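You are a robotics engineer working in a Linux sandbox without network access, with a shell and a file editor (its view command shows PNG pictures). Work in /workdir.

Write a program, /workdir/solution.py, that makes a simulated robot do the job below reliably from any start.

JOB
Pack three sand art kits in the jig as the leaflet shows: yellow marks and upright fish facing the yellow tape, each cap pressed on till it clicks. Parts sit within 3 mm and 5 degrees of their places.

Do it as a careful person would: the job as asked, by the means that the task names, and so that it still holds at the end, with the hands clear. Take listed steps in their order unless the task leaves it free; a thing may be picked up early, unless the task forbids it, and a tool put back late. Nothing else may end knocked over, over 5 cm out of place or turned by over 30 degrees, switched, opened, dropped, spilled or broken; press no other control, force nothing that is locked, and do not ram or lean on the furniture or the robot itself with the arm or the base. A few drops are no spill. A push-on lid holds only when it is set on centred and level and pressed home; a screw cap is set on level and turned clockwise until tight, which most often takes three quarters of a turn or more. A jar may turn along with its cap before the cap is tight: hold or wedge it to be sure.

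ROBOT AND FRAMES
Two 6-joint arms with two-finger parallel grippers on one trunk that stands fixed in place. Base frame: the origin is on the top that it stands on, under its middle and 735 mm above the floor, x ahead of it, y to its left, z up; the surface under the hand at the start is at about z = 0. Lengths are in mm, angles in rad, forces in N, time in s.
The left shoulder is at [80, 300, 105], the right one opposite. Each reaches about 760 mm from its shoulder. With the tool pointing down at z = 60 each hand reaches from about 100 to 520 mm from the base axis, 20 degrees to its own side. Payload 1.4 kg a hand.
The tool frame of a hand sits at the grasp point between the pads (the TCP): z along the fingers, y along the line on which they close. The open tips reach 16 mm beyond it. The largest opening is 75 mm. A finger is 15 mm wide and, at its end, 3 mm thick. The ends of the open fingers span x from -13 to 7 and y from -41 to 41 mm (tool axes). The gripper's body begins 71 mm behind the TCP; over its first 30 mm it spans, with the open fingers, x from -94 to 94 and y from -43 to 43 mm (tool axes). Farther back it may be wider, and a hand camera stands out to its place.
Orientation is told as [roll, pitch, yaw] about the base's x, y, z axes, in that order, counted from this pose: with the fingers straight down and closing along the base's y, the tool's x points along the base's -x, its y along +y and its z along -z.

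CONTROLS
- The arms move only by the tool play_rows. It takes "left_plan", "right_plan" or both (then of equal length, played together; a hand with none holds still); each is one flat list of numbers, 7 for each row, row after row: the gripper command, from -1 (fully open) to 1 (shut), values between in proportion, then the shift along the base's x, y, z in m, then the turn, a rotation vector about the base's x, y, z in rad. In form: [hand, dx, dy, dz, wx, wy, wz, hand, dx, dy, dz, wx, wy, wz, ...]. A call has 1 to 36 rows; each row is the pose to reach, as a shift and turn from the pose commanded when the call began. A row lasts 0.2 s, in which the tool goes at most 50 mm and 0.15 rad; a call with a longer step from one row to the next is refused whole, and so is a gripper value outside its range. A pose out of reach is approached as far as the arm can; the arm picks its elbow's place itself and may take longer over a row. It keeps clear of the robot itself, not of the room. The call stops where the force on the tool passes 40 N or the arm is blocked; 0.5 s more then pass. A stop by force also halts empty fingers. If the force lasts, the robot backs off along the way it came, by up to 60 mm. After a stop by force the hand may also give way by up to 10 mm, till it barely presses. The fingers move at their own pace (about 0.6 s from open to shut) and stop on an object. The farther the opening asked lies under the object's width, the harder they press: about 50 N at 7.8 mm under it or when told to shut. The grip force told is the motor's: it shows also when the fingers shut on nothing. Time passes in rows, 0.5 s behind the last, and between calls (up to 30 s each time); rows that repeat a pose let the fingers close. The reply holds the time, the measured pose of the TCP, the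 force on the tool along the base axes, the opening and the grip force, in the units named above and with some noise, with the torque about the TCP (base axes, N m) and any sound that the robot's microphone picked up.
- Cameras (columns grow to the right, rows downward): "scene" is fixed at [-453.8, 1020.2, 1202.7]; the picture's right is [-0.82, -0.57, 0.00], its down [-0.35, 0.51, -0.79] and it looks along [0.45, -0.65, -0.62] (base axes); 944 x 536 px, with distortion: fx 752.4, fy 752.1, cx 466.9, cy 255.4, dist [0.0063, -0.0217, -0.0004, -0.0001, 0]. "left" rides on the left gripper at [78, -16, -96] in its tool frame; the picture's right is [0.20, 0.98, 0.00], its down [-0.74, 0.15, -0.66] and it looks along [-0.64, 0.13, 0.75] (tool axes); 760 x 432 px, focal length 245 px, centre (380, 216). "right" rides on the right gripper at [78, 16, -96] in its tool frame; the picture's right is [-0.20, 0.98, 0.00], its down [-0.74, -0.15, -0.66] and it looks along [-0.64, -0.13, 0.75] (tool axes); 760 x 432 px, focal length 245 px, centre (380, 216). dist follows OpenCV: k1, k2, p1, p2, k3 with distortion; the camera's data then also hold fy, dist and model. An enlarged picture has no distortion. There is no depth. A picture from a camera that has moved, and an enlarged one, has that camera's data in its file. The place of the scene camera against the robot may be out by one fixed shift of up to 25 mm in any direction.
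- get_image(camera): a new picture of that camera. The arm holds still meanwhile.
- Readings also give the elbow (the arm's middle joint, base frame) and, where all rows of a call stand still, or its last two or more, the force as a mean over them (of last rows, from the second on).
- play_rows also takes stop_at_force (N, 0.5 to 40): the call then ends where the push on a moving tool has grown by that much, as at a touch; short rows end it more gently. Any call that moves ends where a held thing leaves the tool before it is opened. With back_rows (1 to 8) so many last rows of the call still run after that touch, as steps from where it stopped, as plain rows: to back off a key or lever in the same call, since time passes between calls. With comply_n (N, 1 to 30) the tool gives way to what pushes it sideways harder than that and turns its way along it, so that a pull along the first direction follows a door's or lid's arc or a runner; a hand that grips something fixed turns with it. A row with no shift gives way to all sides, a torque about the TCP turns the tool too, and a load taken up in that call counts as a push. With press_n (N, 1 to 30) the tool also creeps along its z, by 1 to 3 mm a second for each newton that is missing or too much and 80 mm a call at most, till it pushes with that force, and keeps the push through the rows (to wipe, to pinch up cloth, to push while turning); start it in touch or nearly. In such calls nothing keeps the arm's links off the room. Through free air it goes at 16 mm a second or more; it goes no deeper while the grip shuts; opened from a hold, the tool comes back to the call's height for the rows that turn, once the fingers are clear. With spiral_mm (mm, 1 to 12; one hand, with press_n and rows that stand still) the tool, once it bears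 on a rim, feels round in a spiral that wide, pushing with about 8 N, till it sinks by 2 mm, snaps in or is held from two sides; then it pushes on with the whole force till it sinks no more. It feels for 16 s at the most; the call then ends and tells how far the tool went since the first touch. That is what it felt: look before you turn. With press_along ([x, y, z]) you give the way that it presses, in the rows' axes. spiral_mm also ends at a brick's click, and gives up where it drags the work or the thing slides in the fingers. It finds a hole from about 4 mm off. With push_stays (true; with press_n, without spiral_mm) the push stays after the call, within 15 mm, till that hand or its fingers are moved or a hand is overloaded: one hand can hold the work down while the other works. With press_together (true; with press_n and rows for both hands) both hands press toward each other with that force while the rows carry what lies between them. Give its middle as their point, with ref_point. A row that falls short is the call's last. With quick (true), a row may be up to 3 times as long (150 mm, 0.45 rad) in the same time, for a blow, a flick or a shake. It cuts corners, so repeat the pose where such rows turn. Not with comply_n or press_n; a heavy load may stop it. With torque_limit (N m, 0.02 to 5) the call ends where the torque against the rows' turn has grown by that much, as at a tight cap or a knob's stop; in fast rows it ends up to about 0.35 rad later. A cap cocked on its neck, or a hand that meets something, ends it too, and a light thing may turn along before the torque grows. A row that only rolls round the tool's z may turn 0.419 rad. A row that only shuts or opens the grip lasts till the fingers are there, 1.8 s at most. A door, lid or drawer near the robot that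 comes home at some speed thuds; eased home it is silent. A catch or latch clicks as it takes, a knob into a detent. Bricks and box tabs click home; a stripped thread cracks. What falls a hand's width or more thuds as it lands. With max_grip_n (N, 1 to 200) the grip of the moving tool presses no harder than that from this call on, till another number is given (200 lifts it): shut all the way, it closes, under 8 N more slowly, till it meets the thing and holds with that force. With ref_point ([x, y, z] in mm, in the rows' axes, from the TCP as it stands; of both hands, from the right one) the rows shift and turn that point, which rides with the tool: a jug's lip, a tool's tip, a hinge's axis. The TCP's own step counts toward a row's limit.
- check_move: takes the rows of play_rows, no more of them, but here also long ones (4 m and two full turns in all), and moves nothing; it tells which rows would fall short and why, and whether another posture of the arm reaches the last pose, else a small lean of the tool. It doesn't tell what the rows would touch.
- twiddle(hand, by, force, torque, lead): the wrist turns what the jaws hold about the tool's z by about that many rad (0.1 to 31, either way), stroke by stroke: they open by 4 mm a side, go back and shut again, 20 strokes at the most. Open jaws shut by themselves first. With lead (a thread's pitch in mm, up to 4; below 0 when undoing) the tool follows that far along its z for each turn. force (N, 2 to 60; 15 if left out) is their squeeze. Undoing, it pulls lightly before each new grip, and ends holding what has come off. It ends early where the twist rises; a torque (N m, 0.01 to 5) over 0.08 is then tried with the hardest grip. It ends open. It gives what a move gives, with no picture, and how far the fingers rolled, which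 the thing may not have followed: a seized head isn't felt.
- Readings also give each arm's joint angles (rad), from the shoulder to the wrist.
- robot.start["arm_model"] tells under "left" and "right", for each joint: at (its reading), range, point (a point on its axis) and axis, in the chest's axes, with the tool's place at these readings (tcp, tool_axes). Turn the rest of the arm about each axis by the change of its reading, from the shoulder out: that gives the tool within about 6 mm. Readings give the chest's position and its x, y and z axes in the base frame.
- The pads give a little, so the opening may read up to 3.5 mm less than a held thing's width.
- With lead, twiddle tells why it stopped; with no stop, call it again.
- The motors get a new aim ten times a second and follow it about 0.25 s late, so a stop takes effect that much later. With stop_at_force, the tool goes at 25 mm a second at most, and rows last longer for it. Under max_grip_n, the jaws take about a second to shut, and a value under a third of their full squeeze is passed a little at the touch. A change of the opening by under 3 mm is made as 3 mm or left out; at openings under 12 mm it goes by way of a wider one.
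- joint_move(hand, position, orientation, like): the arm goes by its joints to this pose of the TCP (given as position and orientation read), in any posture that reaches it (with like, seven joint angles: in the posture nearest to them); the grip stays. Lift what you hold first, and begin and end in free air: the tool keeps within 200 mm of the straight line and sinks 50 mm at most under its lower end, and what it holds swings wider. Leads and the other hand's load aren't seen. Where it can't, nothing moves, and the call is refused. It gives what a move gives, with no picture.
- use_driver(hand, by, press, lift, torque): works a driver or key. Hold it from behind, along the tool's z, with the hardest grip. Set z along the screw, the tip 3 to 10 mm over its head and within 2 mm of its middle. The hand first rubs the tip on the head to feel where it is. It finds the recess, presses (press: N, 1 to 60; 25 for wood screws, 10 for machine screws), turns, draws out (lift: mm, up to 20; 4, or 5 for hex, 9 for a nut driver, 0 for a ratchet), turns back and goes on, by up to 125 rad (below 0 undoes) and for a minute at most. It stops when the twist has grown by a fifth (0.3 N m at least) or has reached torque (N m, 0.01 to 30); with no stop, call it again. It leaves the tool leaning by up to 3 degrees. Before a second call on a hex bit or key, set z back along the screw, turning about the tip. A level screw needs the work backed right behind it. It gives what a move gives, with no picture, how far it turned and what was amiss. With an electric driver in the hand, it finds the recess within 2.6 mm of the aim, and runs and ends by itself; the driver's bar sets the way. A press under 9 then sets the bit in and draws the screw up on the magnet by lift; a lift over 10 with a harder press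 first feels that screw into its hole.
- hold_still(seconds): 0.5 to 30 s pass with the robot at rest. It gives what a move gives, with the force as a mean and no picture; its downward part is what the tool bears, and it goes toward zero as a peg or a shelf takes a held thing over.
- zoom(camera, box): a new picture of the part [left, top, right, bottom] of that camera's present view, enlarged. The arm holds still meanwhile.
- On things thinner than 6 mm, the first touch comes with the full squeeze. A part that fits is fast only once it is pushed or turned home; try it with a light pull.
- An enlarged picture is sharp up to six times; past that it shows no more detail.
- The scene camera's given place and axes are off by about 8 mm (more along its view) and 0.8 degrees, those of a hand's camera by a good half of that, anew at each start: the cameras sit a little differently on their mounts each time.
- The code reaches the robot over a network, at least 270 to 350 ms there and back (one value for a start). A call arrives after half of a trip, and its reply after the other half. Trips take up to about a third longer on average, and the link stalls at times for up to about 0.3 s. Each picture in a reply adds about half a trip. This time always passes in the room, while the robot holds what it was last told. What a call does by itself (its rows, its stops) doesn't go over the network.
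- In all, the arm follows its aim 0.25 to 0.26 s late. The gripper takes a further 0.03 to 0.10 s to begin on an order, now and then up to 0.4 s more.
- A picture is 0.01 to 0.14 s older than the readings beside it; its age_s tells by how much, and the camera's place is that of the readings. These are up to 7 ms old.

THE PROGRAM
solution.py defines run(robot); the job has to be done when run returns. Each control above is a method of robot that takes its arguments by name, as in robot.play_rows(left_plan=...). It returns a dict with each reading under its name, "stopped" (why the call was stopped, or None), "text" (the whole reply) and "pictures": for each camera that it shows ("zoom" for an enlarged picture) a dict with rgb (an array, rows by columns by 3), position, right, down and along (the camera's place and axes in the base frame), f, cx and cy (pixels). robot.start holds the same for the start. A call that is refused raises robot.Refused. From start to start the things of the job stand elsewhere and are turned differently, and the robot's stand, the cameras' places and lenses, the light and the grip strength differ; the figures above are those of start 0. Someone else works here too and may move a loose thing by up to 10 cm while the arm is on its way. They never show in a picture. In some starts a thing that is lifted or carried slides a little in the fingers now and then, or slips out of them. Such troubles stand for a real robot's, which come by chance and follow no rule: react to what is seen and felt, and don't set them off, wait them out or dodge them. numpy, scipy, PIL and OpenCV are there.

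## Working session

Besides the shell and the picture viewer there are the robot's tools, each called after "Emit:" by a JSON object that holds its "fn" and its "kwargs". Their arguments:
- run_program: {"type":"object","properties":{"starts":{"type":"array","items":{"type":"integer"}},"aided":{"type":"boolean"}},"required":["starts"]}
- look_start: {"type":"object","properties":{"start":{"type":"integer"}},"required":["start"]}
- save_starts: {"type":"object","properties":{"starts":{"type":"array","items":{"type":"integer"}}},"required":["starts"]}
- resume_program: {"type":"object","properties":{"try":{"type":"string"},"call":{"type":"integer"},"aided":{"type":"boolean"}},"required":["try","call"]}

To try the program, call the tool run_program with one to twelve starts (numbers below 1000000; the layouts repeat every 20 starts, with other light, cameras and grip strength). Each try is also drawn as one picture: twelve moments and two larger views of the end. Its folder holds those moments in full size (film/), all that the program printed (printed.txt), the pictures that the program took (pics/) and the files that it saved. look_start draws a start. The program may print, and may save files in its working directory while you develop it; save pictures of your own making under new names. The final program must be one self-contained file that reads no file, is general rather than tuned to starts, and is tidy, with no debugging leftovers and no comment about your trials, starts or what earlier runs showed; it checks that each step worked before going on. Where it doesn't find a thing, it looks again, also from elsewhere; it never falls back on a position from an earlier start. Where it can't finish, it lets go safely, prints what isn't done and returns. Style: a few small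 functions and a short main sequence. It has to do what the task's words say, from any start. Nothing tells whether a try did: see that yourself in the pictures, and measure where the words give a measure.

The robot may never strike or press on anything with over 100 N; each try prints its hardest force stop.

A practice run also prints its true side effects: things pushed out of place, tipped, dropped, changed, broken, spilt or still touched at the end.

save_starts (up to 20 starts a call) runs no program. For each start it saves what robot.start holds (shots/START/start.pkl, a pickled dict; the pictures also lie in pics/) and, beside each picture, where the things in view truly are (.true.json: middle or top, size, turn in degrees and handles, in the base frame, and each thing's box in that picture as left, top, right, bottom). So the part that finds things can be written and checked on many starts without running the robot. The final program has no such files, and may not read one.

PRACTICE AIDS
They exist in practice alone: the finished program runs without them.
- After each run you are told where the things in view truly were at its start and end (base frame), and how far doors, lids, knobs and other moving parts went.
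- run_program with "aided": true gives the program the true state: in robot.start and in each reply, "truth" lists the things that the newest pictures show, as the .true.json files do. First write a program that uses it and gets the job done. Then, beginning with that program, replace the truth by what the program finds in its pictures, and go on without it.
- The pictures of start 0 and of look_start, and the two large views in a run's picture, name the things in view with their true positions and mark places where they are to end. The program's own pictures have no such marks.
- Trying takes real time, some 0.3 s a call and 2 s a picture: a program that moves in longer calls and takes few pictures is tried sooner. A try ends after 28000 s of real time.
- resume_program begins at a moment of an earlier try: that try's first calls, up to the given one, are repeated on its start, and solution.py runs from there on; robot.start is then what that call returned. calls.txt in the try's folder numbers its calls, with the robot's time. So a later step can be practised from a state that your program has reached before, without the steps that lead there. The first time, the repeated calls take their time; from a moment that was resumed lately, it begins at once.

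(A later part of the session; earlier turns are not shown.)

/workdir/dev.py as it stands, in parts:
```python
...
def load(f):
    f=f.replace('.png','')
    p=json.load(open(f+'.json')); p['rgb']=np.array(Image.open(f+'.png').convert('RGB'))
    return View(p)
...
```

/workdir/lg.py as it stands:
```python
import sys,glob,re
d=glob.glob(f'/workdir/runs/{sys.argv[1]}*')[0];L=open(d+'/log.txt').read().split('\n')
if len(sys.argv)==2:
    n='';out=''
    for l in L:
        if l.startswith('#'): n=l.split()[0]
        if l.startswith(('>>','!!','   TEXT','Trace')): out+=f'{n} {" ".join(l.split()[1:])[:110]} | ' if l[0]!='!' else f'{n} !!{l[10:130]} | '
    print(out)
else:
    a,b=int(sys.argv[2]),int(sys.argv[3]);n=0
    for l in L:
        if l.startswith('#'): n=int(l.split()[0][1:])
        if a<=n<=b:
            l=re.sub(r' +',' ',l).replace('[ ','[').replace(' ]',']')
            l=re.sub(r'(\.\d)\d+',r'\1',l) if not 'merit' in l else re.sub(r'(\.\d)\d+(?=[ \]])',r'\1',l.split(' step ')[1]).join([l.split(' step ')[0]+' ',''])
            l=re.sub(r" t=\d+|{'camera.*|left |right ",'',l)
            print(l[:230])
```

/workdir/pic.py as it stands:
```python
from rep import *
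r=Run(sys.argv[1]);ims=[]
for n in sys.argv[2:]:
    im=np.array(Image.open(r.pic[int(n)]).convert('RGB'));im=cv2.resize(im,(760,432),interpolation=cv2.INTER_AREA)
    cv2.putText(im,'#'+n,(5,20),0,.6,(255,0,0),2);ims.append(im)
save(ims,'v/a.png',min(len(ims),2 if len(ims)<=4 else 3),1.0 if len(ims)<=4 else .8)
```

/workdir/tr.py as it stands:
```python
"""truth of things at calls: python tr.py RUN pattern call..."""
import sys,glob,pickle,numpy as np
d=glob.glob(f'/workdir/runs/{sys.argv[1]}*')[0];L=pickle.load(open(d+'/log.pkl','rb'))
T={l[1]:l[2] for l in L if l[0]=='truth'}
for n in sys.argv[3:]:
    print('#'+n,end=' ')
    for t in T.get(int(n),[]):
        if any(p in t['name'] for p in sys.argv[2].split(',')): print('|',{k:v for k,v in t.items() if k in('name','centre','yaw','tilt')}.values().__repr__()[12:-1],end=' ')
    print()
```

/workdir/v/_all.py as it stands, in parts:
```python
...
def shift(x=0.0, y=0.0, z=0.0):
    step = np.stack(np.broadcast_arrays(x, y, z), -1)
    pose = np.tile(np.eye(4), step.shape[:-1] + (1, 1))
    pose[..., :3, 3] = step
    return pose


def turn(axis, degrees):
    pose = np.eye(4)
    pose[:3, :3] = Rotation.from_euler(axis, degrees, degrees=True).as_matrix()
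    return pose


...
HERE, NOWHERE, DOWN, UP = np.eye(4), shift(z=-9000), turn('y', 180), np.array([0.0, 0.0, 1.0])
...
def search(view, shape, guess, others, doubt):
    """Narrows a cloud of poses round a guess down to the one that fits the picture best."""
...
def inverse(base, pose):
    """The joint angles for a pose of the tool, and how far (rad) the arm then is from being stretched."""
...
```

```bash
cd /workdir && python lg.py 021_start38 175 200; python tr.py 021_start38 case,leaflet,jig 180 184 186 190 194 198 202 204; ls runs/021_start38 runs/021_start38/film; grep -n "^19[4-9]" runs/021_start38/calls.txt | cut -c1-300
```

```text
#175 rows=5 d=[-36.8 -56.3 -18.5] p=[390.2 -82.3 377.3] f=[1.5 0.3 0.2] gap=46.7 
>> hand_over 31
#176 rows=16 d=[-32.6 -216.7 255.2] p=[358.2 -298.6 627.9] f=[1.3 -0.3 2.7] gap=46.7 
#177 rows=7 d=[-54.3 43.4 -92.3] p=[382.9 81.6 297.] f=[3.6 -0.3 0.8] gap=18.3 
#178 rows=12 d=[38.6 141.0 -147.9] p=[394.3 -161.7 484.4] f=[0.4 0. 0.6] gap=46.7 
#179 rows=12 d=[-29.5 81.4 -60.2] p=[365.2 -81.2 424.4] f=[-2.3 0.1 -2.8] gap=46.7 
#180 get_image 
 fit[612] JIG merit 0.79 n 300 sh 0.44 [0.7 1.8 0.4 0.2 -0.0 0.2] sd [4.4 4.3 2. 0.5 0.5 0.6]
 fit[613] fingers merit 0.70 n 300 sh 0.83 [0.0 0.0 -0.0 0.0 -0.0 -0.] sd [2.0 2.1 1.9 0.5 0.6 0.5]
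#181 zoom 
 fit[615] CASE merit 0.77 n 300 sh 0.97 [0.1 1.0 0.2 0.2 -0.5 -0.0] sd [1.5 1.9 1.7 0.8 0.9 0.8]
>> take case CASE[394. 96. 296.] 31 
#182 rows=1 d=[0. 0. 0.] p=[364.5 -80.3 424.1] f=[-0.8 -1.1 -0.7] gap=46.7 {'max_grip_n': 200} 
#183 rows=24 d=[32.7 28.5 -160.9] p=[399.3 -50.1 262.6] f=[1. -0.1 1.3] gap=46.7 
#184 rows=23 d=[-44.1 0.4 21.4] p=[356.7 -49.5 282.7] f=[2.8 0.7 1.] gap=46.7 
#185 get_image 
 fit[623] fingers merit 0.62 n 300 sh 0.97 [-0.0 -2.8 -0.1 -0.2 -0.0 0.2] sd [2.4 2.2 1.8 0.6 0.7 0.7]
#186 zoom 
 fit[625] CASE merit 0.70 n 300 sh 0.98 [0.4 0.8 -0.7 0.1 0.2 0.0] sd [2.3 0.8 1.8 0.5 0.6 0.6]
#187 rows=2 d=[0.7 22.9 7.6] p=[355.9 -27. 290.] f=[-0.7 -1.3 -0.7] gap=46.7 
#188 zoom 
 fit[629] CASE merit 0.63 n 300 sh 0.98 [-0.7 -0.2 -0.1 -0.2 0.1 0.1] sd [0.9 0.8 0.7 0.3 0.3 0.3]
#189 rows=3 d=[8.6 34.2 5.5] p=[363.1 6.1 294.4] f=[0.6 -2. -2.1] gap=46.7 
#190 zoom 
 fit[633] CASE merit 0.69 n 300 sh 0.96 [1.2 -1.4 0.1 -0.1 -0.1 0.0] sd [0.9 0.9 0.8 0.3 0.3 0.3]
#191 rows=1 d=[1.7 6.6 3.0] p=[364.9 12.3 298.3] f=[-2.2 -2. -0.8] gap=46.7 
#192 rows=1 d=[0.7 4.4 -0.2] p=[366.5 17.7 299.2] f=[-0.4 -0.5 -2.8] gap=46.7 
#193 rows=1 d=[0. 0. 0.] p=[366.7 18.3 297.9] f=[0.3 -1.2 0.2] gap=21.8 {'max_grip_n': 40} 
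#194 rows=1 d=[0. 0. 0.] p=[381.2 82.1 298.1] f=[0. -0.1 -0.3] gap=43.5 {'max_grip_n': 200} 
#195 rows=6 d=[-33.8 67.6 24.4] p=[349.2 149.1 316.7] f=[-0.5 -1.4 -1.] gap=43.5 
>> put case 31
#196 rows=19 d=[12.2 154.7 306.8] p=[360.4 303.8 621.2] f=[-0.1 0.9 2.] gap=43.5 
#197 rows=18 d=[-96.4 25.6 -107.1] p=[297.2 50.4 206.8] f=[0. -0.5 1.] gap=0.0 {'stopped': 'stopped in row 14 (hand): the held thing the tool; the commanded pose is now the measured one', 'heard': 'thud', 'stopped in row 14 (hand)
 TEXT heard: thud | stopped in row 14 (hand): the held thing the tool; the commanded pose is now the measured one
!! SETBACK a part slipped out of the fingers
>> take_stock case
#198 rows=17 d=[60.2 -349.5 425.9] p=[358.1 -301.3 634.7] f=[0.7 1.8 -3.1] gap=0.0 
#199 rows=14 d=[-40.7 141.5 -235.] p=[317. -157.7 400.6] f=[0. 0.4 2.7] gap=0.0 
#200 rows=14 d=[-135.6 24.0 -175.9] p=[182.3 -132. 221.4] f=[1.8 1.1 1.2] gap=0.0 
#180 | ['packing jig', [238.0, -103.0, 20.0], 11.0, 0] | ['clear kit case', [379.0, 47.0, 291.0], 165.0, 96] | ['clear kit case', [346.0, -82.0, 64.0], 11.0, 0] | ['clear kit case', [239.0, -103.0, 64.0], 10.0, 0] 
#184 | ['packing jig', [238.0, -103.0, 20.0], 11.0, 0] | ['clear kit case', [379.0, 47.0, 291.0], 165.0, 96] | ['clear kit case', [346.0, -82.0, 64.0], 11.0, 0] | ['clear kit case', [239.0, -103.0, 64.0], 10.0, 0] 
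#186 | ['packing jig', [238.0, -103.0, 20.0], 11.0, 0] | ['clear kit case', [379.0, 47.0, 291.0], 165.0, 96] | ['clear kit case', [346.0, -82.0, 64.0], 11.0, 0] | ['clear kit case', [239.0, -103.0, 64.0], 10.0, 0] 
#190 | ['packing jig', [238.0, -103.0, 20.0], 11.0, 0] | ['clear kit case', [379.0, 48.0, 290.0], 165.0, 96] | ['clear kit case', [346.0, -82.0, 64.0], 11.0, 0] | ['clear kit case', [239.0, -103.0, 64.0], 10.0, 0] 
#194 | ['packing jig', [238.0, -103.0, 20.0], 11.0, 0] | ['clear kit case', [379.0, 48.0, 291.0], 165.0, 96] | ['clear kit case', [346.0, -82.0, 64.0], 11.0, 0] | ['clear kit case', [239.0, -103.0, 64.0], 10.0, 0] 
#198 | ['packing jig', [238.0, -103.0, 20.0], 11.0, 0] | ['clear kit case', [380.0, 37.0, 23.0], -6.0, 105] | ['clear kit case', [346.0, -82.0, 64.0], 11.0, 0] | ['clear kit case', [239.0, -103.0, 64.0], 10.0, 0] 
#202 | ['packing jig', [238.0, -103.0, 20.0], 11.0, 0] | ['clear kit case', [380.0, 37.0, 23.0], -6.0, 105] | ['clear kit case', [346.0, -82.0, 64.0], 11.0, 0] | ['clear kit case', [239.0, -103.0, 64.0], 10.0, 0] 
#204 | ['packing jig', [238.0, -103.0, 20.0], 11.0, 0] | ['clear kit case', [380.0, 37.0, 23.0], -6.0, 105] | ['clear kit case', [346.0, -82.0, 64.0], 11.0, 0] | ['clear kit case', [239.0, -103.0, 64.0], 10.0, 0] 
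runs/021_start38:
calls.txt
film
film.png
log.pkl
log.txt
pics
printed.txt
solution.py

runs/021_start38/film:
00_0s.png
01_72s.png
02_126s.png
03_187s.png
04_285s.png
05_399s.png
06_615s.png
07_855s.png
08_1122s.png
09_1315s.png
10_1548s.png
11_1759s.png
194:194 471.1 s play_rows
195:195 473.2 s play_rows
196:196 477.9 s play_rows
197:197 482.1 s play_rows
198:198 486.5 s play_rows
199:199 490.4 s play_rows
```

```bash
cd /workdir && export OMP_NUM_THREADS=1 OPENBLAS_NUM_THREADS=1 && python pic.py 021_start38 181 186 188 190 && cat > /tmp/p.py <<'E'
from dev import *
import sys
L=pickle.load(open(glob.glob(f'/workdir/runs/{sys.argv[1]}*')[0]+'/log.pkl','rb'))
P=[l for l in L if l[0]=='play']
k=[i for i,l in enumerate(P) if l[1]==int(sys.argv[2])][0]
h=P[k][2];prev=[l for l in P[:k] if l[2]==h][-1]
r=prev[5];T=shift(*r['position'])@turn('xyz',np.degrees(r['orientation']))@DOWN
print(prev[1],r)
base=np.array([60,300*(1 if h=='left' else -1),105.])
for row in P[k][3]:
    Q=np.eye(4);Q[:3,:3]=Rotation.from_rotvec(row[4:]).as_matrix()@T[:3,:3];Q[:3,3]=T[:3,3]+row[1:4]*1000
    print(Q[:3,3].round(),'z',Q[:3,2].round(2),'y',Q[:3,1].round(2),inverse(base,Q)[0].round(2))
print(P[k][5])
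E
python /tmp/p.py 021_start38 197 2>&1 || (cp /tmp/p.py p_.py && python p_.py 021_start38 197)
```

```text
193 {'position': [366.7, 18.3, 297.9], 'orientation': [-1.74, -0.267, 3.016], 'contact_force': [0.3, -1.2, 0.2], 'mean force': [-0.77, -1.03, -0.5], 'wrist_torque': [-0.04, -0.11, 0.07], 'finger_gap': 21.8, 'finger_force': 36.0, 'joint angles': [0.599, -0.138, 0.0, 2.361, -0.883, 0.782, -1.134], 'elbow': [46.0, -308.9, 366.8], "joints allow a turn about the tool's z of": [3.142, -0.873]}
[365.  25. 289.] z [0.18 0.98 0.13] y [-0.35  0.18 -0.92] [ 0.62 -0.14  2.34 -0.8   0.76 -1.06]
[362.  31. 279.] z [0.19 0.98 0.09] y [-0.46  0.17 -0.87] [ 0.64 -0.15  2.32 -0.72  0.73 -0.99]
[358.  36. 269.] z [0.2  0.98 0.05] y [-0.56  0.15 -0.82] [ 0.66 -0.16  2.3  -0.64  0.71 -0.91]
[352.  40. 260.] z [0.21 0.98 0.  ] y [-0.65  0.14 -0.75] [ 0.69 -0.16  2.28 -0.55  0.68 -0.84]
[345.  44. 251.] z [ 0.21  0.98 -0.04] y [-0.73  0.13 -0.67] [ 0.71 -0.17  2.27 -0.47  0.65 -0.77]
[339.  46. 243.] z [ 0.21  0.97 -0.08] y [-0.79  0.12 -0.6 ] [ 0.72 -0.18  2.25 -0.4   0.63 -0.71]
[333.  48. 237.] z [ 0.22  0.97 -0.12] y [-0.84  0.12 -0.54] [ 0.74 -0.18  2.24 -0.34  0.61 -0.65]
[327.  49. 231.] z [ 0.22  0.97 -0.15] y [-0.87  0.12 -0.48] [ 0.75 -0.18  2.22 -0.29  0.59 -0.61]
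[322.  50. 227.] z [ 0.21  0.96 -0.18] y [-0.9   0.12 -0.43] [ 0.77 -0.19  2.21 -0.24  0.57 -0.56]
[316.  50. 222.] z [ 0.21  0.96 -0.2 ] y [-0.92  0.13 -0.37] [ 0.78 -0.19  2.2  -0.2   0.56 -0.52]
[311.  50. 218.] z [ 0.21  0.95 -0.23] y [-0.94  0.13 -0.33] [ 0.79 -0.19  2.19 -0.16  0.55 -0.49]
[306.  50. 214.] z [ 0.21  0.94 -0.26] y [-0.95  0.14 -0.28] [ 0.8  -0.19  2.18 -0.12  0.53 -0.45]
[301.  50. 210.] z [ 0.21  0.94 -0.28] y [-0.96  0.14 -0.23] [ 0.81 -0.19  2.17 -0.08  0.52 -0.41]
[296.  49. 206.] z [ 0.21  0.93 -0.31] y [-0.97  0.15 -0.19] [ 0.82 -0.2   2.16 -0.04  0.51 -0.38]
[290.  48. 202.] z [ 0.2   0.92 -0.34] y [-0.98  0.16 -0.14] [ 0.83 -0.2   2.15  0.01  0.49 -0.34]
[284.  47. 199.] z [ 0.2   0.91 -0.36] y [-0.98  0.18 -0.09] [ 0.84 -0.2   2.14  0.05  0.48 -0.3 ]
[278.  46. 195.] z [ 0.19  0.9  -0.39] y [-0.98  0.2  -0.04] [ 0.85 -0.2   2.13  0.1   0.46 -0.26]
[270.  44. 191.] z [ 0.19  0.88 -0.43] y [-0.98  0.22  0.01] [ 0.87 -0.2   2.12  0.15  0.44 -0.21]
{'position': [297.2, 50.4, 206.8], 'orientation': [-0.593, -1.195, 1.977], 'contact_force': [0.0, -0.5, 1.0], 'wrist_torque': [-0.03, 0.02, -0.03], 'finger_gap': 0.0, 'finger_force': 41.5, 'joint angles': [0.822, -0.194, 0.0, 2.164, -0.047, 1.07, -0.393], 'elbow': [39.0, -322.0, 364.0], "joints allow a turn about the tool's z of": [2.443, -1.571]}
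```

View /workdir/v/a.png

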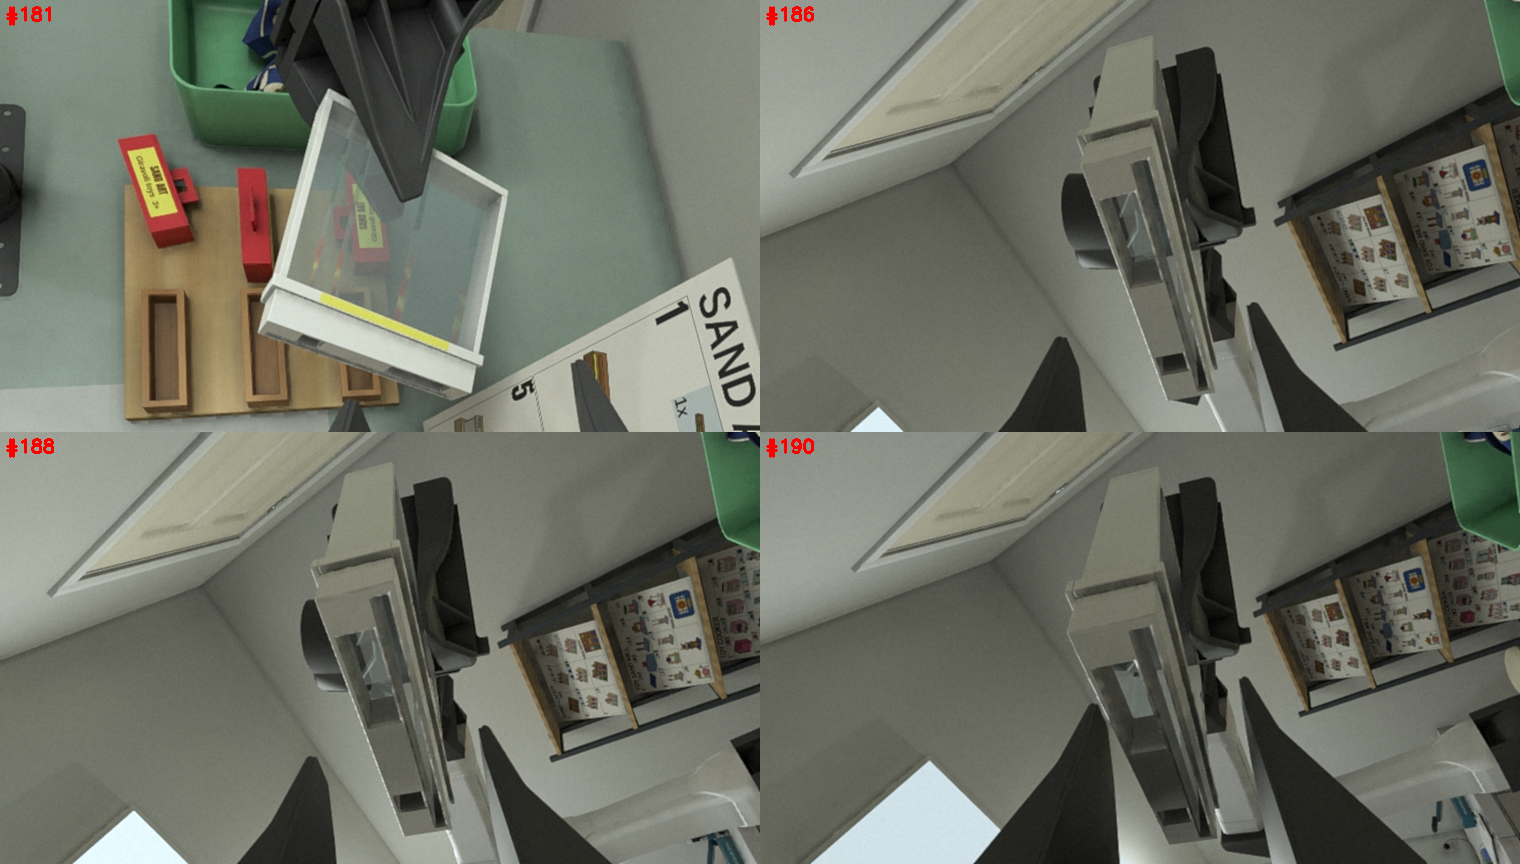

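```bash
cd /workdir && for d in runs/*; do if [ -f $d/log.txt ]; then awk -v d=${d#runs/} '/^#/{n=$1} /^>> take /{t++; last=$0} /SETBACK.*(slipped|slid)/{print d, n, "take", t, $3,$4,$5,$6,$7, "|", last}' $d/log.txt; fi; done | cut -c1-150; python lg.py 019_start18 | cut -c1-700
```

```text
013_start5 #558 take 15 a part slipped out of | >> take  right cap CAP[218.  32. 195.] 7 
017_start3 #848 take 17 a part slipped out of | >> take  left cap CAP[216. 300.  22.] 152 
018_start0 #449 take 12 a strip has slid in | >> take  right strip STRIP[ 290. -460.   12.] 32 
018_start0 #468 take 12 a strip has slid in | >> take  right strip STRIP[ 290. -460.   12.] 32 
018_start0 #488 take 12 a strip has slid in | >> take  right strip STRIP[ 290. -460.   12.] 32 
018_start0 #552 take 13 a strip has slid in | >> take  right strip STRIP[ 372. -458.   12.] 7 
018_start0 #686 take 13 a strip has slid in | >> take  right strip STRIP[ 372. -458.   12.] 7 
018_start0 #707 take 13 a strip has slid in | >> take  right strip STRIP[ 372. -458.   12.] 7 
018_start3 #351 take 9 a strip has slid in | >> take  right strip STRIP[ 209. -466.   12.] 32 
018_start3 #366 take 9 a strip has slid in | >> take  right strip STRIP[ 209. -466.   12.] 32 
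018_start3 #863 take 19 a cap has slid in | >> take  right cap CAP[439. 190. 308.] 93 
018_start9 #696 take 17 a cap has slid in | >> take  left cap CAP[178. 636.  23.] 132 
019_start18 #192 take 5 a part slipped out of | >> take  right case CASE[405. 122. 348.] 31 
019_start18 #346 take 6 a case has slid in | >> take  left case CASE[301.  -2.  54.] 135 
021_start32 #752 take 18 a cap has slid in | >> take  left cap CAP[215. 258.   9.] 4 
021_start35 #778 take 21 a part slipped out of | >> take  right cap CAP[232.  10. 536.] 32 
021_start38 #197 take 5 a part slipped out of | >> take  right case CASE[394.  96. 296.] 31 
 survey | #2 locate | #45 locate | #55 take left case CASE[297. 137. 11.] 91 | #71 put left case 91 | #96 take left case CASE[377. 136. 11.] 65 | #114 put left case 65 | #138 take right case CASE[217. 138. 11.] 97 | #154 hand_over right left 128 | #158 take left case CASE[456. 93. 418.] 128 | #171 hand_over left right 31 | #176 take right case CASE[405. 122. 348.] 31 | #190 put right case 31 | #192 heard: thud | stopped in row 13 (right hand): the held thing left the tool; the commanded pose is now the meas | #192 !! a part slipped out of the fingers | #192 take_stock case | #202 locate | #223 !! no case can be brought to its place | #223 take_stock case | #236 !! no case can be brought to i
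```

```bash
cd /workdir && export OMP_NUM_THREADS=1 OPENBLAS_NUM_THREADS=1 && cp /tmp/p.py rows.py; python rows.py 019_start18 192 | cut -c1-330; python tr.py 019_start18 "kit case" 185 193 | cut -c1-300; python lg.py 019_start18 186 193;  python lg.py 021_start35 755 781
```

```text
188 {'position': [377.3, 38.8, 350.6], 'orientation': [-1.763, -0.245, 3.065], 'contact_force': [0.0, -0.1, 0.1], 'mean force': [-0.2, -0.13, 0.19], 'wrist_torque': [-0.06, -0.03, 0.04], 'finger_gap': 21.6, 'finger_force': 32.6, 'joint angles': [0.614, -0.096, 0.0, 2.135, -0.742, 0.756, -1.121], 'elbow': [56.0, -302.9, 368.0], "
[376.  44. 339.] z [0.14 0.98 0.15] y [-0.33  0.19 -0.92] [ 0.63 -0.1   2.12 -0.67  0.78 -1.05]
[374.  49. 328.] z [0.16 0.98 0.11] y [-0.44  0.17 -0.88] [ 0.65 -0.11  2.11 -0.59  0.75 -0.99]
[370.  52. 316.] z [0.17 0.98 0.07] y [-0.54  0.15 -0.83] [ 0.67 -0.11  2.1  -0.51  0.72 -0.92]
[365.  56. 304.] z [0.19 0.98 0.02] y [-0.63  0.14 -0.76] [ 0.69 -0.12  2.09 -0.43  0.69 -0.85]
[359.  58. 292.] z [ 0.2   0.98 -0.03] y [-0.72  0.13 -0.69] [ 0.71 -0.12  2.08 -0.35  0.66 -0.78]
[352.  59. 280.] z [ 0.21  0.97 -0.08] y [-0.79  0.12 -0.6 ] [ 0.72 -0.13  2.07 -0.27  0.63 -0.71]
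[344.  60. 268.] z [ 0.21  0.97 -0.13] y [-0.85  0.12 -0.51] [ 0.74 -0.14  2.05 -0.18  0.6  -0.64]
[334.  59. 257.] z [ 0.22  0.96 -0.19] y [-0.9   0.12 -0.42] [ 0.76 -0.14  2.04 -0.1   0.57 -0.56]
[324.  58. 246.] z [ 0.22  0.94 -0.25] y [-0.94  0.14 -0.32] [ 0.78 -0.15  2.03 -0.01  0.54 -0.49]
[312.  55. 235.] z [ 0.22  0.93 -0.31] y [-0.96  0.15 -0.22] [ 0.8  -0.15  2.01  0.07  0.51 -0.42]
[300.  51. 225.] z [ 0.22  0.9  -0.37] y [-0.98  0.18 -0.12] [ 0.82 -0.16  2.    0.16  0.47 -0.34]
[287.  46. 216.] z [ 0.21  0.88 -0.43] y [-0.98  0.22 -0.03] [ 0.84 -0.17  1.99  0.25  0.44 -0.26]
[274.  40. 207.] z [ 0.2   0.84 -0.49] y [-0.96  0.26  0.05] [ 0.86 -0.17  1.97  0.34  0.41 -0.18]
[260.  33. 199.] z [ 0.19  0.81 -0.56] y [-0.94  0.31  0.13] [ 0.89 -0.18  1.96  0.43  0.37 -0.1 ]
[245.  24. 193.] z [ 0.18  0.77 -0.62] y [-0.91  0.37  0.2 ] [ 0.91 -0.18  1.95  0.52  0.34 -0.02]
{'position': [280.2, 42.8, 210.8], 'orientation': [0.043, -1.079, 1.288], 'contact_force': [1.0, 0.4, -0.7], 'wrist_torque': [-0.01, -0.01, -0.02], 'finger_gap': 0.0, 'finger_force': 41.9, 'joint angles': [0.853, -0.164, 0.0, 1.97, 0.309, 1.148, -0.22], 'elbow': [44.8, -317.0, 365.1], "joints allow a turn about the tool's z of":
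#185 | ['clear kit case', [389.0, 70.0, 344.0], 169.0, 97] | ['clear kit case', [346.0, -83.0, 64.0], 11.0, 0] | ['clear kit case', [239.0, -103.0, 64.0], 11.0, 0] 
#193 | ['clear kit case', [323.0, 42.0, 53.0], -90.0, 95] | ['clear kit case', [346.0, -82.0, 64.0], 11.0, 0] | ['clear kit case', [239.0, -103.0, 64.0], 11.0, 0] 
#186 rows=1 d=[0.5 6.6 1.4] p=[376.9 33.8 349.5] f=[0.9 0. -0.9] gap=47.0 
#187 rows=1 d=[0.2 3.9 0.6] p=[376.9 38.4 350.1] f=[-0.3 -0.9 -2.4] gap=47.0 
#188 rows=1 d=[0. 0. 0.] p=[377.3 38.8 350.6] f=[0. -0.1 0.1] gap=21.6 {'max_grip_n': 40} 
#189 rows=1 d=[0. 0. 0.] p=[391.1 102.8 351.1] f=[0.8 -0.9 0.4] gap=43.4 {'max_grip_n': 200} 
#190 rows=6 d=[-37.8 65.5 24.0] p=[353.9 169.3 377.1] f=[-0.4 -1.5 -1.4] gap=43.4 
>> put case 31
#191 rows=18 d=[6.5 134.5 246.6] p=[356.9 304.4 623.5] f=[-1.1 0.1 -2.8] gap=43.4 
#192 rows=15 d=[-132.0 -14.5 -158.1] p=[280.2 42.8 210.8] f=[1. 0.4 -0.7] gap=0.0 {'stopped': 'stopped in row 13 (hand): the held thing the tool; the commanded pose is now the measured one', 'heard': 'thud', 'stopped in row 13 (ha
 TEXT heard: thud | stopped in row 13 (hand): the held thing the tool; the commanded pose is now the measured one
!! SETBACK a part slipped out of the fingers
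>> take_stock case
#193 rows=15 d=[77.3 -341.6 421.5] p=[361. -295. 630.7] f=[1.1 -0.7 -2.] gap=0.0 
#755 rows=3 d=[-0.3 -0.1 8.1] p=[257.3 245.9 49.] f=[2.6 -0.6 -0.6] gap=31.6 
#756 rows=2 d=[0.5 -0.4 5.6] p=[257.6 245.1 53.8] f=[0.1 0.6 -1.2] gap=31.6 
#757 rows=2 d=[0.2 0.3 17.8] p=[258. 245.7 71.5] f=[-0.4 -0.4 -1.] gap=31.6 
>> hand_over 32
#758 rows=17 d=[114.3 -164.0 97.5] p=[372.5 83.5 170.2] f=[2.2 -1. 1.5] gap=31.6 
#759 rows=17 d=[-190.4 -60.3 353.6] p=[185.9 18.1 523.5] f=[0.3 -0.4 0.3] gap=31.6 
#760 rows=17 d=[-87.3 167.3 -31.5] p=[277. -138.4 591.4] f=[0.8 -0.4 2.3] gap=13.9 
#761 rows=16 d=[-156.8 20.3 -137.6] p=[120.6 -117.6 453.1] f=[-2.2 1.2 0.7] gap=13.9 
#762 get_image 
 fit[1950] fingers merit 0.78 n 276 sh 0.93 [-1.4 0.4 0.1 0.1 0.3 0.0] sd [2.5 2. 2.5 0.7 0.7 0.7]
#763 zoom 
 fit[1952] CAP merit 0.95 n 300 sh 0.94 [1.2 0.0 -0.5 0.0 0.0 1.2] sd [1.3 1.5 1.8 0.8 0.9 1.0]
>> take cap CAP[232. 10. 536.] 32 
#764 rows=1 d=[0. 0. 0.] p=[120.3 -117.6 453.1] f=[0.5 0.6 0.8] gap=37.7 {'max_grip_n': 200} 
#765 rows=7 d=[66.4 68.7 17.6] p=[183. -55.1 475.4] f=[-0.7 0.7 0.2] gap=37.7 
#766 get_image 
 fit[1958] fingers merit 0.67 n 300 sh 0.70 [5.6 -1.5 -5.3 -0.5 -0.0 -0.5] sd [1.8 1.6 1.8 0.6 0.6 0.6]
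#767 zoom 
 fit[1960] CAP merit 0.18 n 300 sh 0.90 [-0.6 -0.3 -0.0 -1.8 0.3 -0.8] sd [1.0 0.9 1.4 0.5 0.6 0.5]
#768 rows=2 d=[19.8 21.1 5.] p=[204.9 -28.7 473.4] f=[-1.2 0.6 -1.8] gap=37.7 
#769 zoom 
 fit[1964] CAP merit 0.09 n 256 sh 0.84 [0.5 -1.5 0.1 -0.0 -0.0 -0.5] sd [1.2 1.1 1.4 0.5 0.6 0.6]
#770 rows=3 d=[15.8 15.9 28.3] p=[219.5 -11.1 497.] f=[-2.3 -1.1 -2.4] gap=37.7 
#771 zoom 
 fit[1968] CAP merit 0.16 n 234 sh 0.87 [2.1 0.9 -0.6 0.1 0.0 -0.1] sd [1.3 1.3 1.5 0.6 0.6 0.6]
#772 rows=2 d=[5.6 8.8 16.2] p=[222.1 1.2 510.] f=[-2.4 -1.7 -5.2] gap=37.7 
#773 rows=2 d=[5.6 11.4 17.9] p=[223.7 15. 525.2] f=[-4.2 -3.2 -4.6] gap=37.7 
#774 rows=1 d=[0. 0. 0.] p=[221.4 8.8 535.2] f=[-0.4 -2.4 1.2] gap=2.4 {'max_grip_n': 45} {'stopped': 'stopped in row 1 (hand): the held thing the tool; the commanded pose is now the measured one', 'stopped in row 1 (hand)': 'the 
 TEXT stopped in row 1 (hand): the held thing the tool; the commanded pose is now the measured one
!! SETBACK stopped in row 1 (hand): the held thing the tool; the commanded pose is now the measured one
>> take_stock cap
#775 rows=14 d=[121.6 -67.7 15.5] p=[267.8 -9.2 536.2] f=[-16.5 6.9 -7.9] gap=2.7 
!! HALTED right
#776 rows=16 d=[95.4 -297.1 84.4] p=[309.9 -22. 542.1] f=[2.6 -2.7 2.5] gap=2.4 {'stopped': 'stopped in row 7 (hand): the force on the tool passed its limit at 40 N (the readings are from after the stop); the commanded pose is now
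 TEXT stops so far: 1, the hardest at 40 N | stopped in row 7 (hand): the force on the tool passed its limit at 40 N (the readings are from after the stop); the commanded pose is now the measured one
!! SETBACK stopped in row 7 (hand): the force on the tool passed its limit at 40 N (the readings are from after the stop); the commanded pose is now the measured one
>> take_stock cap
#777 rows=13 d=[53.3 -284.3 78.5] p=[355.3 -290. 607.7] f=[-0.4 1. 0.7] gap=2.4 {'stops so far': '1, the hardest at 40 N'}
#778 rows=9 d=[104.6 253.6 115.1] p=[363.7 297.9 630.4] f=[0.2 0.7 -4.7] gap=0.0 {'stops so far': '1, the hardest at 40 N'}
!! SETBACK a part slipped out of the fingers
>> take_stock cap
#779 rows=23 d=[-93.1 110.8 -398.] p=[263. -183.3 211.2] f=[0.8 0.6 0.5] gap=2.4 {'stops so far': '1, the hardest at 40 N'}
#780 get_image 
 fit[1986] JIG merit 0.55 n 300 sh 0.79 [-0.1 -0.4 -0.4 -0.1 0.0 -0.4] sd [2.6 2.6 1.5 0.5 0.5 0.5]
 fit[1987] RACK merit 0.86 n 215 sh 0.26 [-3.2 1. -1.3 -0.1 0.2 0.2] sd [2.8 2.9 1.8 0.3 0.3 0.6]
 fit[1988] fingers merit 0.58 n 76 sh 0.57 [0.0 -0.0 0.0 -0.0 -0.0 -0.0] sd [0.1 0.0 0.1 0.0 0.0 0.1]
 find JIG True [(0.5, 2002), (0.4, 2003), (0.4, 2001), (0.4, 1989)] [255.4 -99.9 0.] 35.6 [0. 0. 1.]
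#781 rows=9 d=[-46.2 -255.1 -4.9] p=[214.8 -437.2 209.1] f=[1.1 0. 0.] gap=2.4 {'stops so far': '1, the hardest at 40 N'}
```

```bash
cd /workdir && export OMP_NUM_THREADS=1 OPENBLAS_NUM_THREADS=1 && python rep.py 021_start35 1950g 1952g 1958g 1960g 1964g 1968g; python tr.py 021_start35 cap 762 763 766 767 769 771 | cut -c1-300
```

```text
#762 | ['red header cap', [213.0, -13.0, 518.0], 153.0, 128] | ['red header cap', [162.0, -167.0, 128.0], -145.0, 0] | ['red header cap', [403.0, 235.0, 21.0], -163.0, 90] 
#763 | ['red header cap', [213.0, -13.0, 518.0], 153.0, 128] | ['red header cap', [162.0, -167.0, 128.0], -145.0, 0] | ['red header cap', [403.0, 235.0, 21.0], -163.0, 90] 
#766 | ['red header cap', [213.0, -13.0, 518.0], 153.0, 128] | ['red header cap', [162.0, -167.0, 128.0], -145.0, 0] | ['red header cap', [403.0, 235.0, 21.0], -163.0, 90] 
#767 | ['red header cap', [213.0, -13.0, 518.0], 153.0, 128] | ['red header cap', [162.0, -167.0, 128.0], -145.0, 0] | ['red header cap', [403.0, 235.0, 21.0], -163.0, 90] 
#769 | ['red header cap', [213.0, -13.0, 518.0], 153.0, 128] | ['red header cap', [162.0, -167.0, 128.0], -145.0, 0] | ['red header cap', [403.0, 235.0, 21.0], -163.0, 90] 
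#771 | ['red header cap', [215.0, -5.0, 526.0], 154.0, 126] | ['red header cap', [162.0, -167.0, 128.0], -145.0, 0] | ['red header cap', [403.0, 235.0, 21.0], -163.0, 90] 
```

View /workdir/v/a.png

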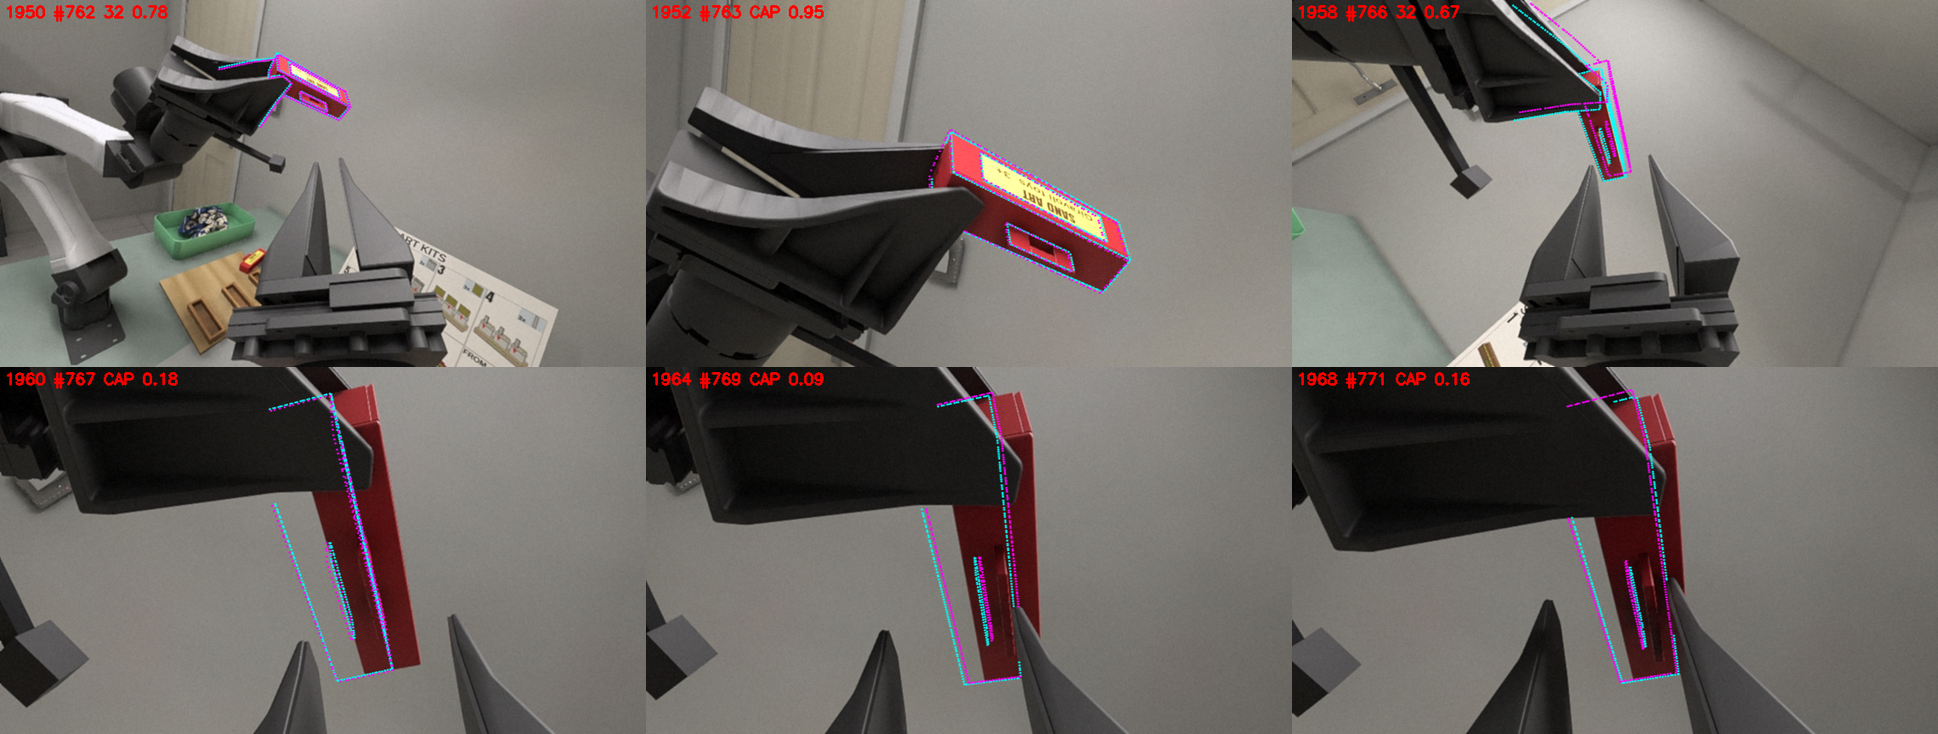

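```bash
cd /workdir && cat > ho.py <<'E'
import glob,re,sys
for d in sorted(sum([glob.glob(f'/workdir/runs/{a}*') for a in sys.argv[1:]],[])):
    if not glob.glob(d+'/log.txt'): continue
    st=0;out=[]
    for l in open(d+'/log.txt'):
        if l.startswith('>> hand_over'): st=1;cur=''
        elif l.startswith('>> take ') and st==1: st=2;cur+=' '+l.split()[3]+l.split()[-1]+':'
        elif st and l.startswith('    fit'):
            w=l.split();m=re.search(r'step \[(.*?)\]',l);s=[float(x) for x in m.group(1).split()]
            if st==2 and w[1] not in('JIG','RACK','TRAY'): cur+=f' {w[1][0]}{w[3][1:]}/{sum(x*x for x in s[:3])**.5:.0f}'
        elif st==2 and 'max_grip_n' in l and "200}" not in l: out.append(cur);st=0
        elif l.startswith('!! SET'): st=0
    print(d[14:],' |'.join(out))
E
python ho.py 019 020 021; python lg.py 021_start48 | cut -c1-3500
```

```text
019_start12  strip312: f.29/2 S.63/4 S.48/1 S.53/0 | strip112: f.58/1 S.69/2 S.69/1 S.69/1 | cap72: f.88/1 C.87/1 C.86/1 C.86/2
019_start13  cap20: f.79/1 C.90/2 C.90/2 C.90/2 | cap6: f.84/1 C.91/2 C.90/2 C.86/0
019_start14  board334: f.77/3 B.80/1 B.78/1 B.71/1 | board234: f.77/2 B.79/1 B.80/1 B.90/2 | strip312: f.30/7 S.27/1 S.49/1 S.68/1 | strip110: f.76/1 S.76/2 S.77/2 S.77/2 | strip312: f.25/1 S.17/1 S.12/1 S.07/2 | strip111: f.58/0 S.67/2 S.71/2 S.79/1 | cap8: f.79/1 C.94/1 C.93/2 C.88/1 | cap163: f.87/0 C.95/1 C.94/1 C.89/1 | cap98: f.91/2 C.94/1 C.94/1 C.89/0
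019_start15  case128: f.69/5 C.71/1 C.65/1 C.75/1 | case31: f.59/4 C.71/2 C.68/1 C.71/1 | case128: f.66/4 C.75/3 C.69/2 C.80/3 | case31: f.57/4 C.69/3 C.64/1 C.70/1 | case128: f.55/4 C.73/3 C.78/2 C.71/1 | case31: f.72/3 C.66/1 C.66/3 C.70/1 | cap110: f.79/2 C.88/1 C.86/1 C.78/0 | cap7: f.85/1 C.86/1 C.86/3 C.83/0
019_start16  cap85: f.80/2 C.85/1 C.78/2 C.70/2 | cap21: f.85/1 C.85/0 C.88/2 C.81/1 | cap72: f.83/2 C.86/2 C.85/2 C.82/1
019_start17  cap7: f.82/2 C.91/3 C.89/1 C.86/1
019_start18  case128: f.70/4 C.79/3 C.75/2 C.76/1 | case31: f.72/4 C.71/1 C.65/1 C.64/2 | case92: f.26/2 C.38/5 C.34/1 C.35/1 | case19: f.41/0 C.39/3 C.38/2 C.28/1 | case80: f.27/2 C.37/3 C.33/2 C.23/1 | case106: f.21/2 C.36/5 C.26/2 C.29/2 | case91: f.30/1 C.21/4 C.32/1 C.28/1 | case5: f.33/1 C.30/2 C.32/1 C.29/1
019_start19  cap32: f.89/1 C.96/2 C.95/1 C.86/1
020_start20  case128: f.59/1 C.73/3 C.77/1 C.73/1 | case95: f.49/2 C.79/2 C.83/1 C.79/0 | case128: f.52/4 C.74/3 C.79/1 C.65/1 | case31: f.62/4 C.66/2 C.68/1 C.70/1 | cap85: f.70/2 C.81/1 C.79/1 C.80/1 | cap7: f.90/0 C.88/1 C.88/3 C.82/1
020_start21  board334: f.74/2 B.84/1 B.83/2 B.85/1 | board67: f.23/3 B.50/5 B.63/1 B.74/1 | strip312: f.60/1 S.71/2 S.67/0 S.65/1 | strip21: f.70/3 S.72/2 S.76/2 S.77/2 | cap22: f.80/0 C.85/1 C.82/2 C.68/1 | cap162: f.67/1 C.82/1 C.83/1 C.80/0 | cap7: f.40/0 C.91/3 C.88/2 C.90/0
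020_start22  cap29: f.91/0 C.92/1 C.86/1 C.85/1
020_start23  case128: f.78/3 C.85/1 C.87/2 C.81/1 | case95: f.60/1 C.78/1 C.73/3 C.77/1 | cap94: f.90/1 C.88/0 C.87/1 C.86/1 | cap93: f.80/3 C.89/2 C.97/1 C.87/0
020_start24  cap95: f.90/1 C.86/0 C.86/2 C.84/2 | cap72: f.73/3 C.89/0 C.84/1 C.87/0
020_start25  cap72: f.75/2 C.88/1 C.86/1 C.89/0 | cap168: f.64/2 C.83/1 C.80/2 C.75/1 | cap71: f.27/1 C.93/6 C.92/2 C.87/2
020_start26  cap95: f.91/3 C.94/1 C.87/2 C.84/1 | cap7: f.84/0 C.92/1 C.89/1 C.86/1 | cap163: f.87/0 C.96/1 C.85/1 C.82/1 | cap3: f.38/0 C.94/5 C.82/1 C.85/3
020_start27 
020_start28 
020_start29  board334: f.74/2 B.80/1 B.82/1 B.78/1 | board233: f.75/1 B.86/1 B.84/1 B.88/1 | cap163: f.69/1 C.68/3 C.74/2 C.62/1 | cap110: f.92/1 C.93/0 C.94/2 C.88/1
020_start30 
020_start31  cap162: f.64/2 C.80/2 C.81/1 C.78/1 | cap167: f.78/2 C.96/4 C.94/1 C.89/1 | cap47: f.76/3 C.91/2 C.91/2 C.84/1
021_start30 
021_start32  strip312: f.32/1 S.26/3 S.57/4 S.46/1 | strip112: f.63/1 S.71/3 S.68/1 S.64/0 | cap72: f.85/2 C.85/1 C.86/1 C.87/0 | cap139: f.78/1 C.95/1 C.95/0 C.96/1 | cap167: f.77/4 C.96/1 C.91/2 C.91/2 | cap69: f.89/1 C.94/2 C.96/0 C.94/1
021_start33  cap95: f.54/1 C.92/1 C.91/1 C.86/1 | cap20: f.88/1 C.89/1 C.92/1 C.86/1
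021_start34  board334: f.67/2 B.72/1 B.71/1 B.63/1 | board234: f.78/4 B.87/1 B.78/2 B.88/1 | strip312: f.30/7 S.23/2 S.45/2 S.59/2 | strip110: f.55/0 S.69/3 S.70/1 S.73/1 | strip312: f.18/2 S.02/2 S.08/5 S.26/3 | strip111: f.67/1 S.71/2 S.67/2 S.73/1 | cap8: f.65/1 C.84/1 C.83/2 C.80/1 | cap75: f.78/2 C.90/2 C.91/0 C.84/0
021_start35  case128: f.77/3 C.64/2 C.67/2 C.71/1 | case31: f.42/3 C.78/3 C.63/1 C.58/1 | case128: f.68/4 C.76/2 C.74/1 C.78/1 | case31: f.46/1 C.74/3 C.66/2 C.66/1 | case128: f.66/5 C.77/2 C.77/1 C.74/1 | case31: f.59/0 C.76/1 C.62/1 C.60/1 | cap32: f.67/8 C.18/1 C.09/2 C.16/2 | cap7: f.77/2 C.93/2 C.94/2 C.94/1 | cap72: f.83/2 C.92/1 C.85/1 C.90/1
021_start38  case128: f.72/5 C.71/3 C.73/1 C.77/2 | case31: f.62/3 C.70/1 C.63/1 C.69/2
021_start47  cap110: f.78/1 C.84/1 C.82/2 C.81/2
021_start48  cap45: f.81/1 C.84/3 C.83/1 C.78/0 | cap167: f.76/4 C.96/3 C.96/1 C.93/2 | cap131: f.41/7 C.79/4 C.81/5 C.76/7
 survey | #2 locate | #40 locate | #51 take left case CASE[215. 148. 11.] 31 | #69 put left case 31 | #92 take left case CASE[295. 153. 11.] 32 | #110 put left case 32 | #132 take left case CASE[375. 157. 11.] 8 | #150 put left case 8 | #171 take right board BOARD[ 206. -372. 12.] 66 | #191 put right board 66 | #214 take right board BOARD[ 285. -372. 12.] 232 | #234 put right board 232 | #257 take right board BOARD[ 365. -372. 12.] 225 | #276 put right board 225 | #299 take right strip STRIP[ 204. -456. 12.] 19 | #319 put right strip 19 | #342 take right strip STRIP[ 283. -455. 12.] 31 | #361 put right strip 31 | #384 take right strip STRIP[ 363. -456. 12.] 201 | #403 put right strip 201 | #435 take right stick STICK[ 204. -508. 12.] 32 | #454 put right stick 32 | #477 take right stick STICK[ 282. -509. 12.] 32 | #496 put right stick 32 | #519 take right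 stick STICK[ 362. -509. 12.] 32 | #538 put right stick 32 | #559 take_stock cap | #583 take left cap CAP[209. 265. 10.] 32 | #599 put left cap 32 | #627 press cap CAP[183. -8. 106.] | #642 heard: snap | #644 take left cap CAP[242. 252. 24.] 132 | #660 hand_over left right 45 | #665 take right cap CAP[ 91. -38. 161.] 45 | #679 put right cap 45 | #713 !! a cap would not go in | #713 take_stock cap | #716 !!right | #729 put right cap 45 | #762 !! a cap would not go in | #762 take_stock cap | #780 put right cap 45 | #815 !! a cap would not go in | #815 take_stock cap | #831 put right cap 45 | #846 stops so far: 1, the hardest at 40 N | stopped in row 5 (right hand): the force on the tool passed its limit a | #846 !! stopped in row 5 (right hand): the force on the tool passed its limit at 40 N (the readings are from after the stop); t | #846 take_stock cap | #849 locate | #898 locate | #913 put right cap 45 | #949 !! a cap would not go in | #949 take_stock cap | #952 !!right | #965 put right cap 45 | #998 !! a cap would not go in | #998 take_stock cap | #1015 put right cap 45 | #1049 !! a cap would not go in | #1049 take_stock cap | #1065 put right cap 45 | #1098 !! a cap would not go in | #1098 take_stock cap | #1100 locate | #1140 locate | #1158 put right cap 45 | #1190 stops so far: 2, the hardest at 42 N | stopped in row 7 (right hand): the force on the tool passed its limit a | #1190 !! stopped in row 7 (right hand): the force on the tool passed its limit at 42 N (the readings are from after the stop); t | #1190 take_stock cap | #1209 hand_over right left 145 | #1209 !! the hands have no place to meet | #1209 take_stock cap | #1225 hand_over right left 167 | #1231 take left cap CAP[ 440. -104. 225.] 167 | #1245 !! the fingers missed a cap | #1245 take_stock cap | #1246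 !!left | #1247 stops so far: 3, the hardest at 42 N | stopped in row 8 (left hand): the arm was blocked (hand on the other ar | #1247 !! stopped in row 8 (left hand): the arm was blocked (hand on the other arm); the commanded pose is now the measured one | #1247 take_stock cap | #1249 locate | #1303 hand_over right left 131 | #1308 take left cap CAP[216. 63. 558.] 131 | #1312 !!left | #1324 !!left | #1324 !! a pose is out of reach | #1325 !!left | #1326 !!left | #1327 !!left | #1327 !! an arm is held up | #1327 set_down right | #1328 !!right | #1330 !!right | #1330 !! a pose is out of reach | 
```

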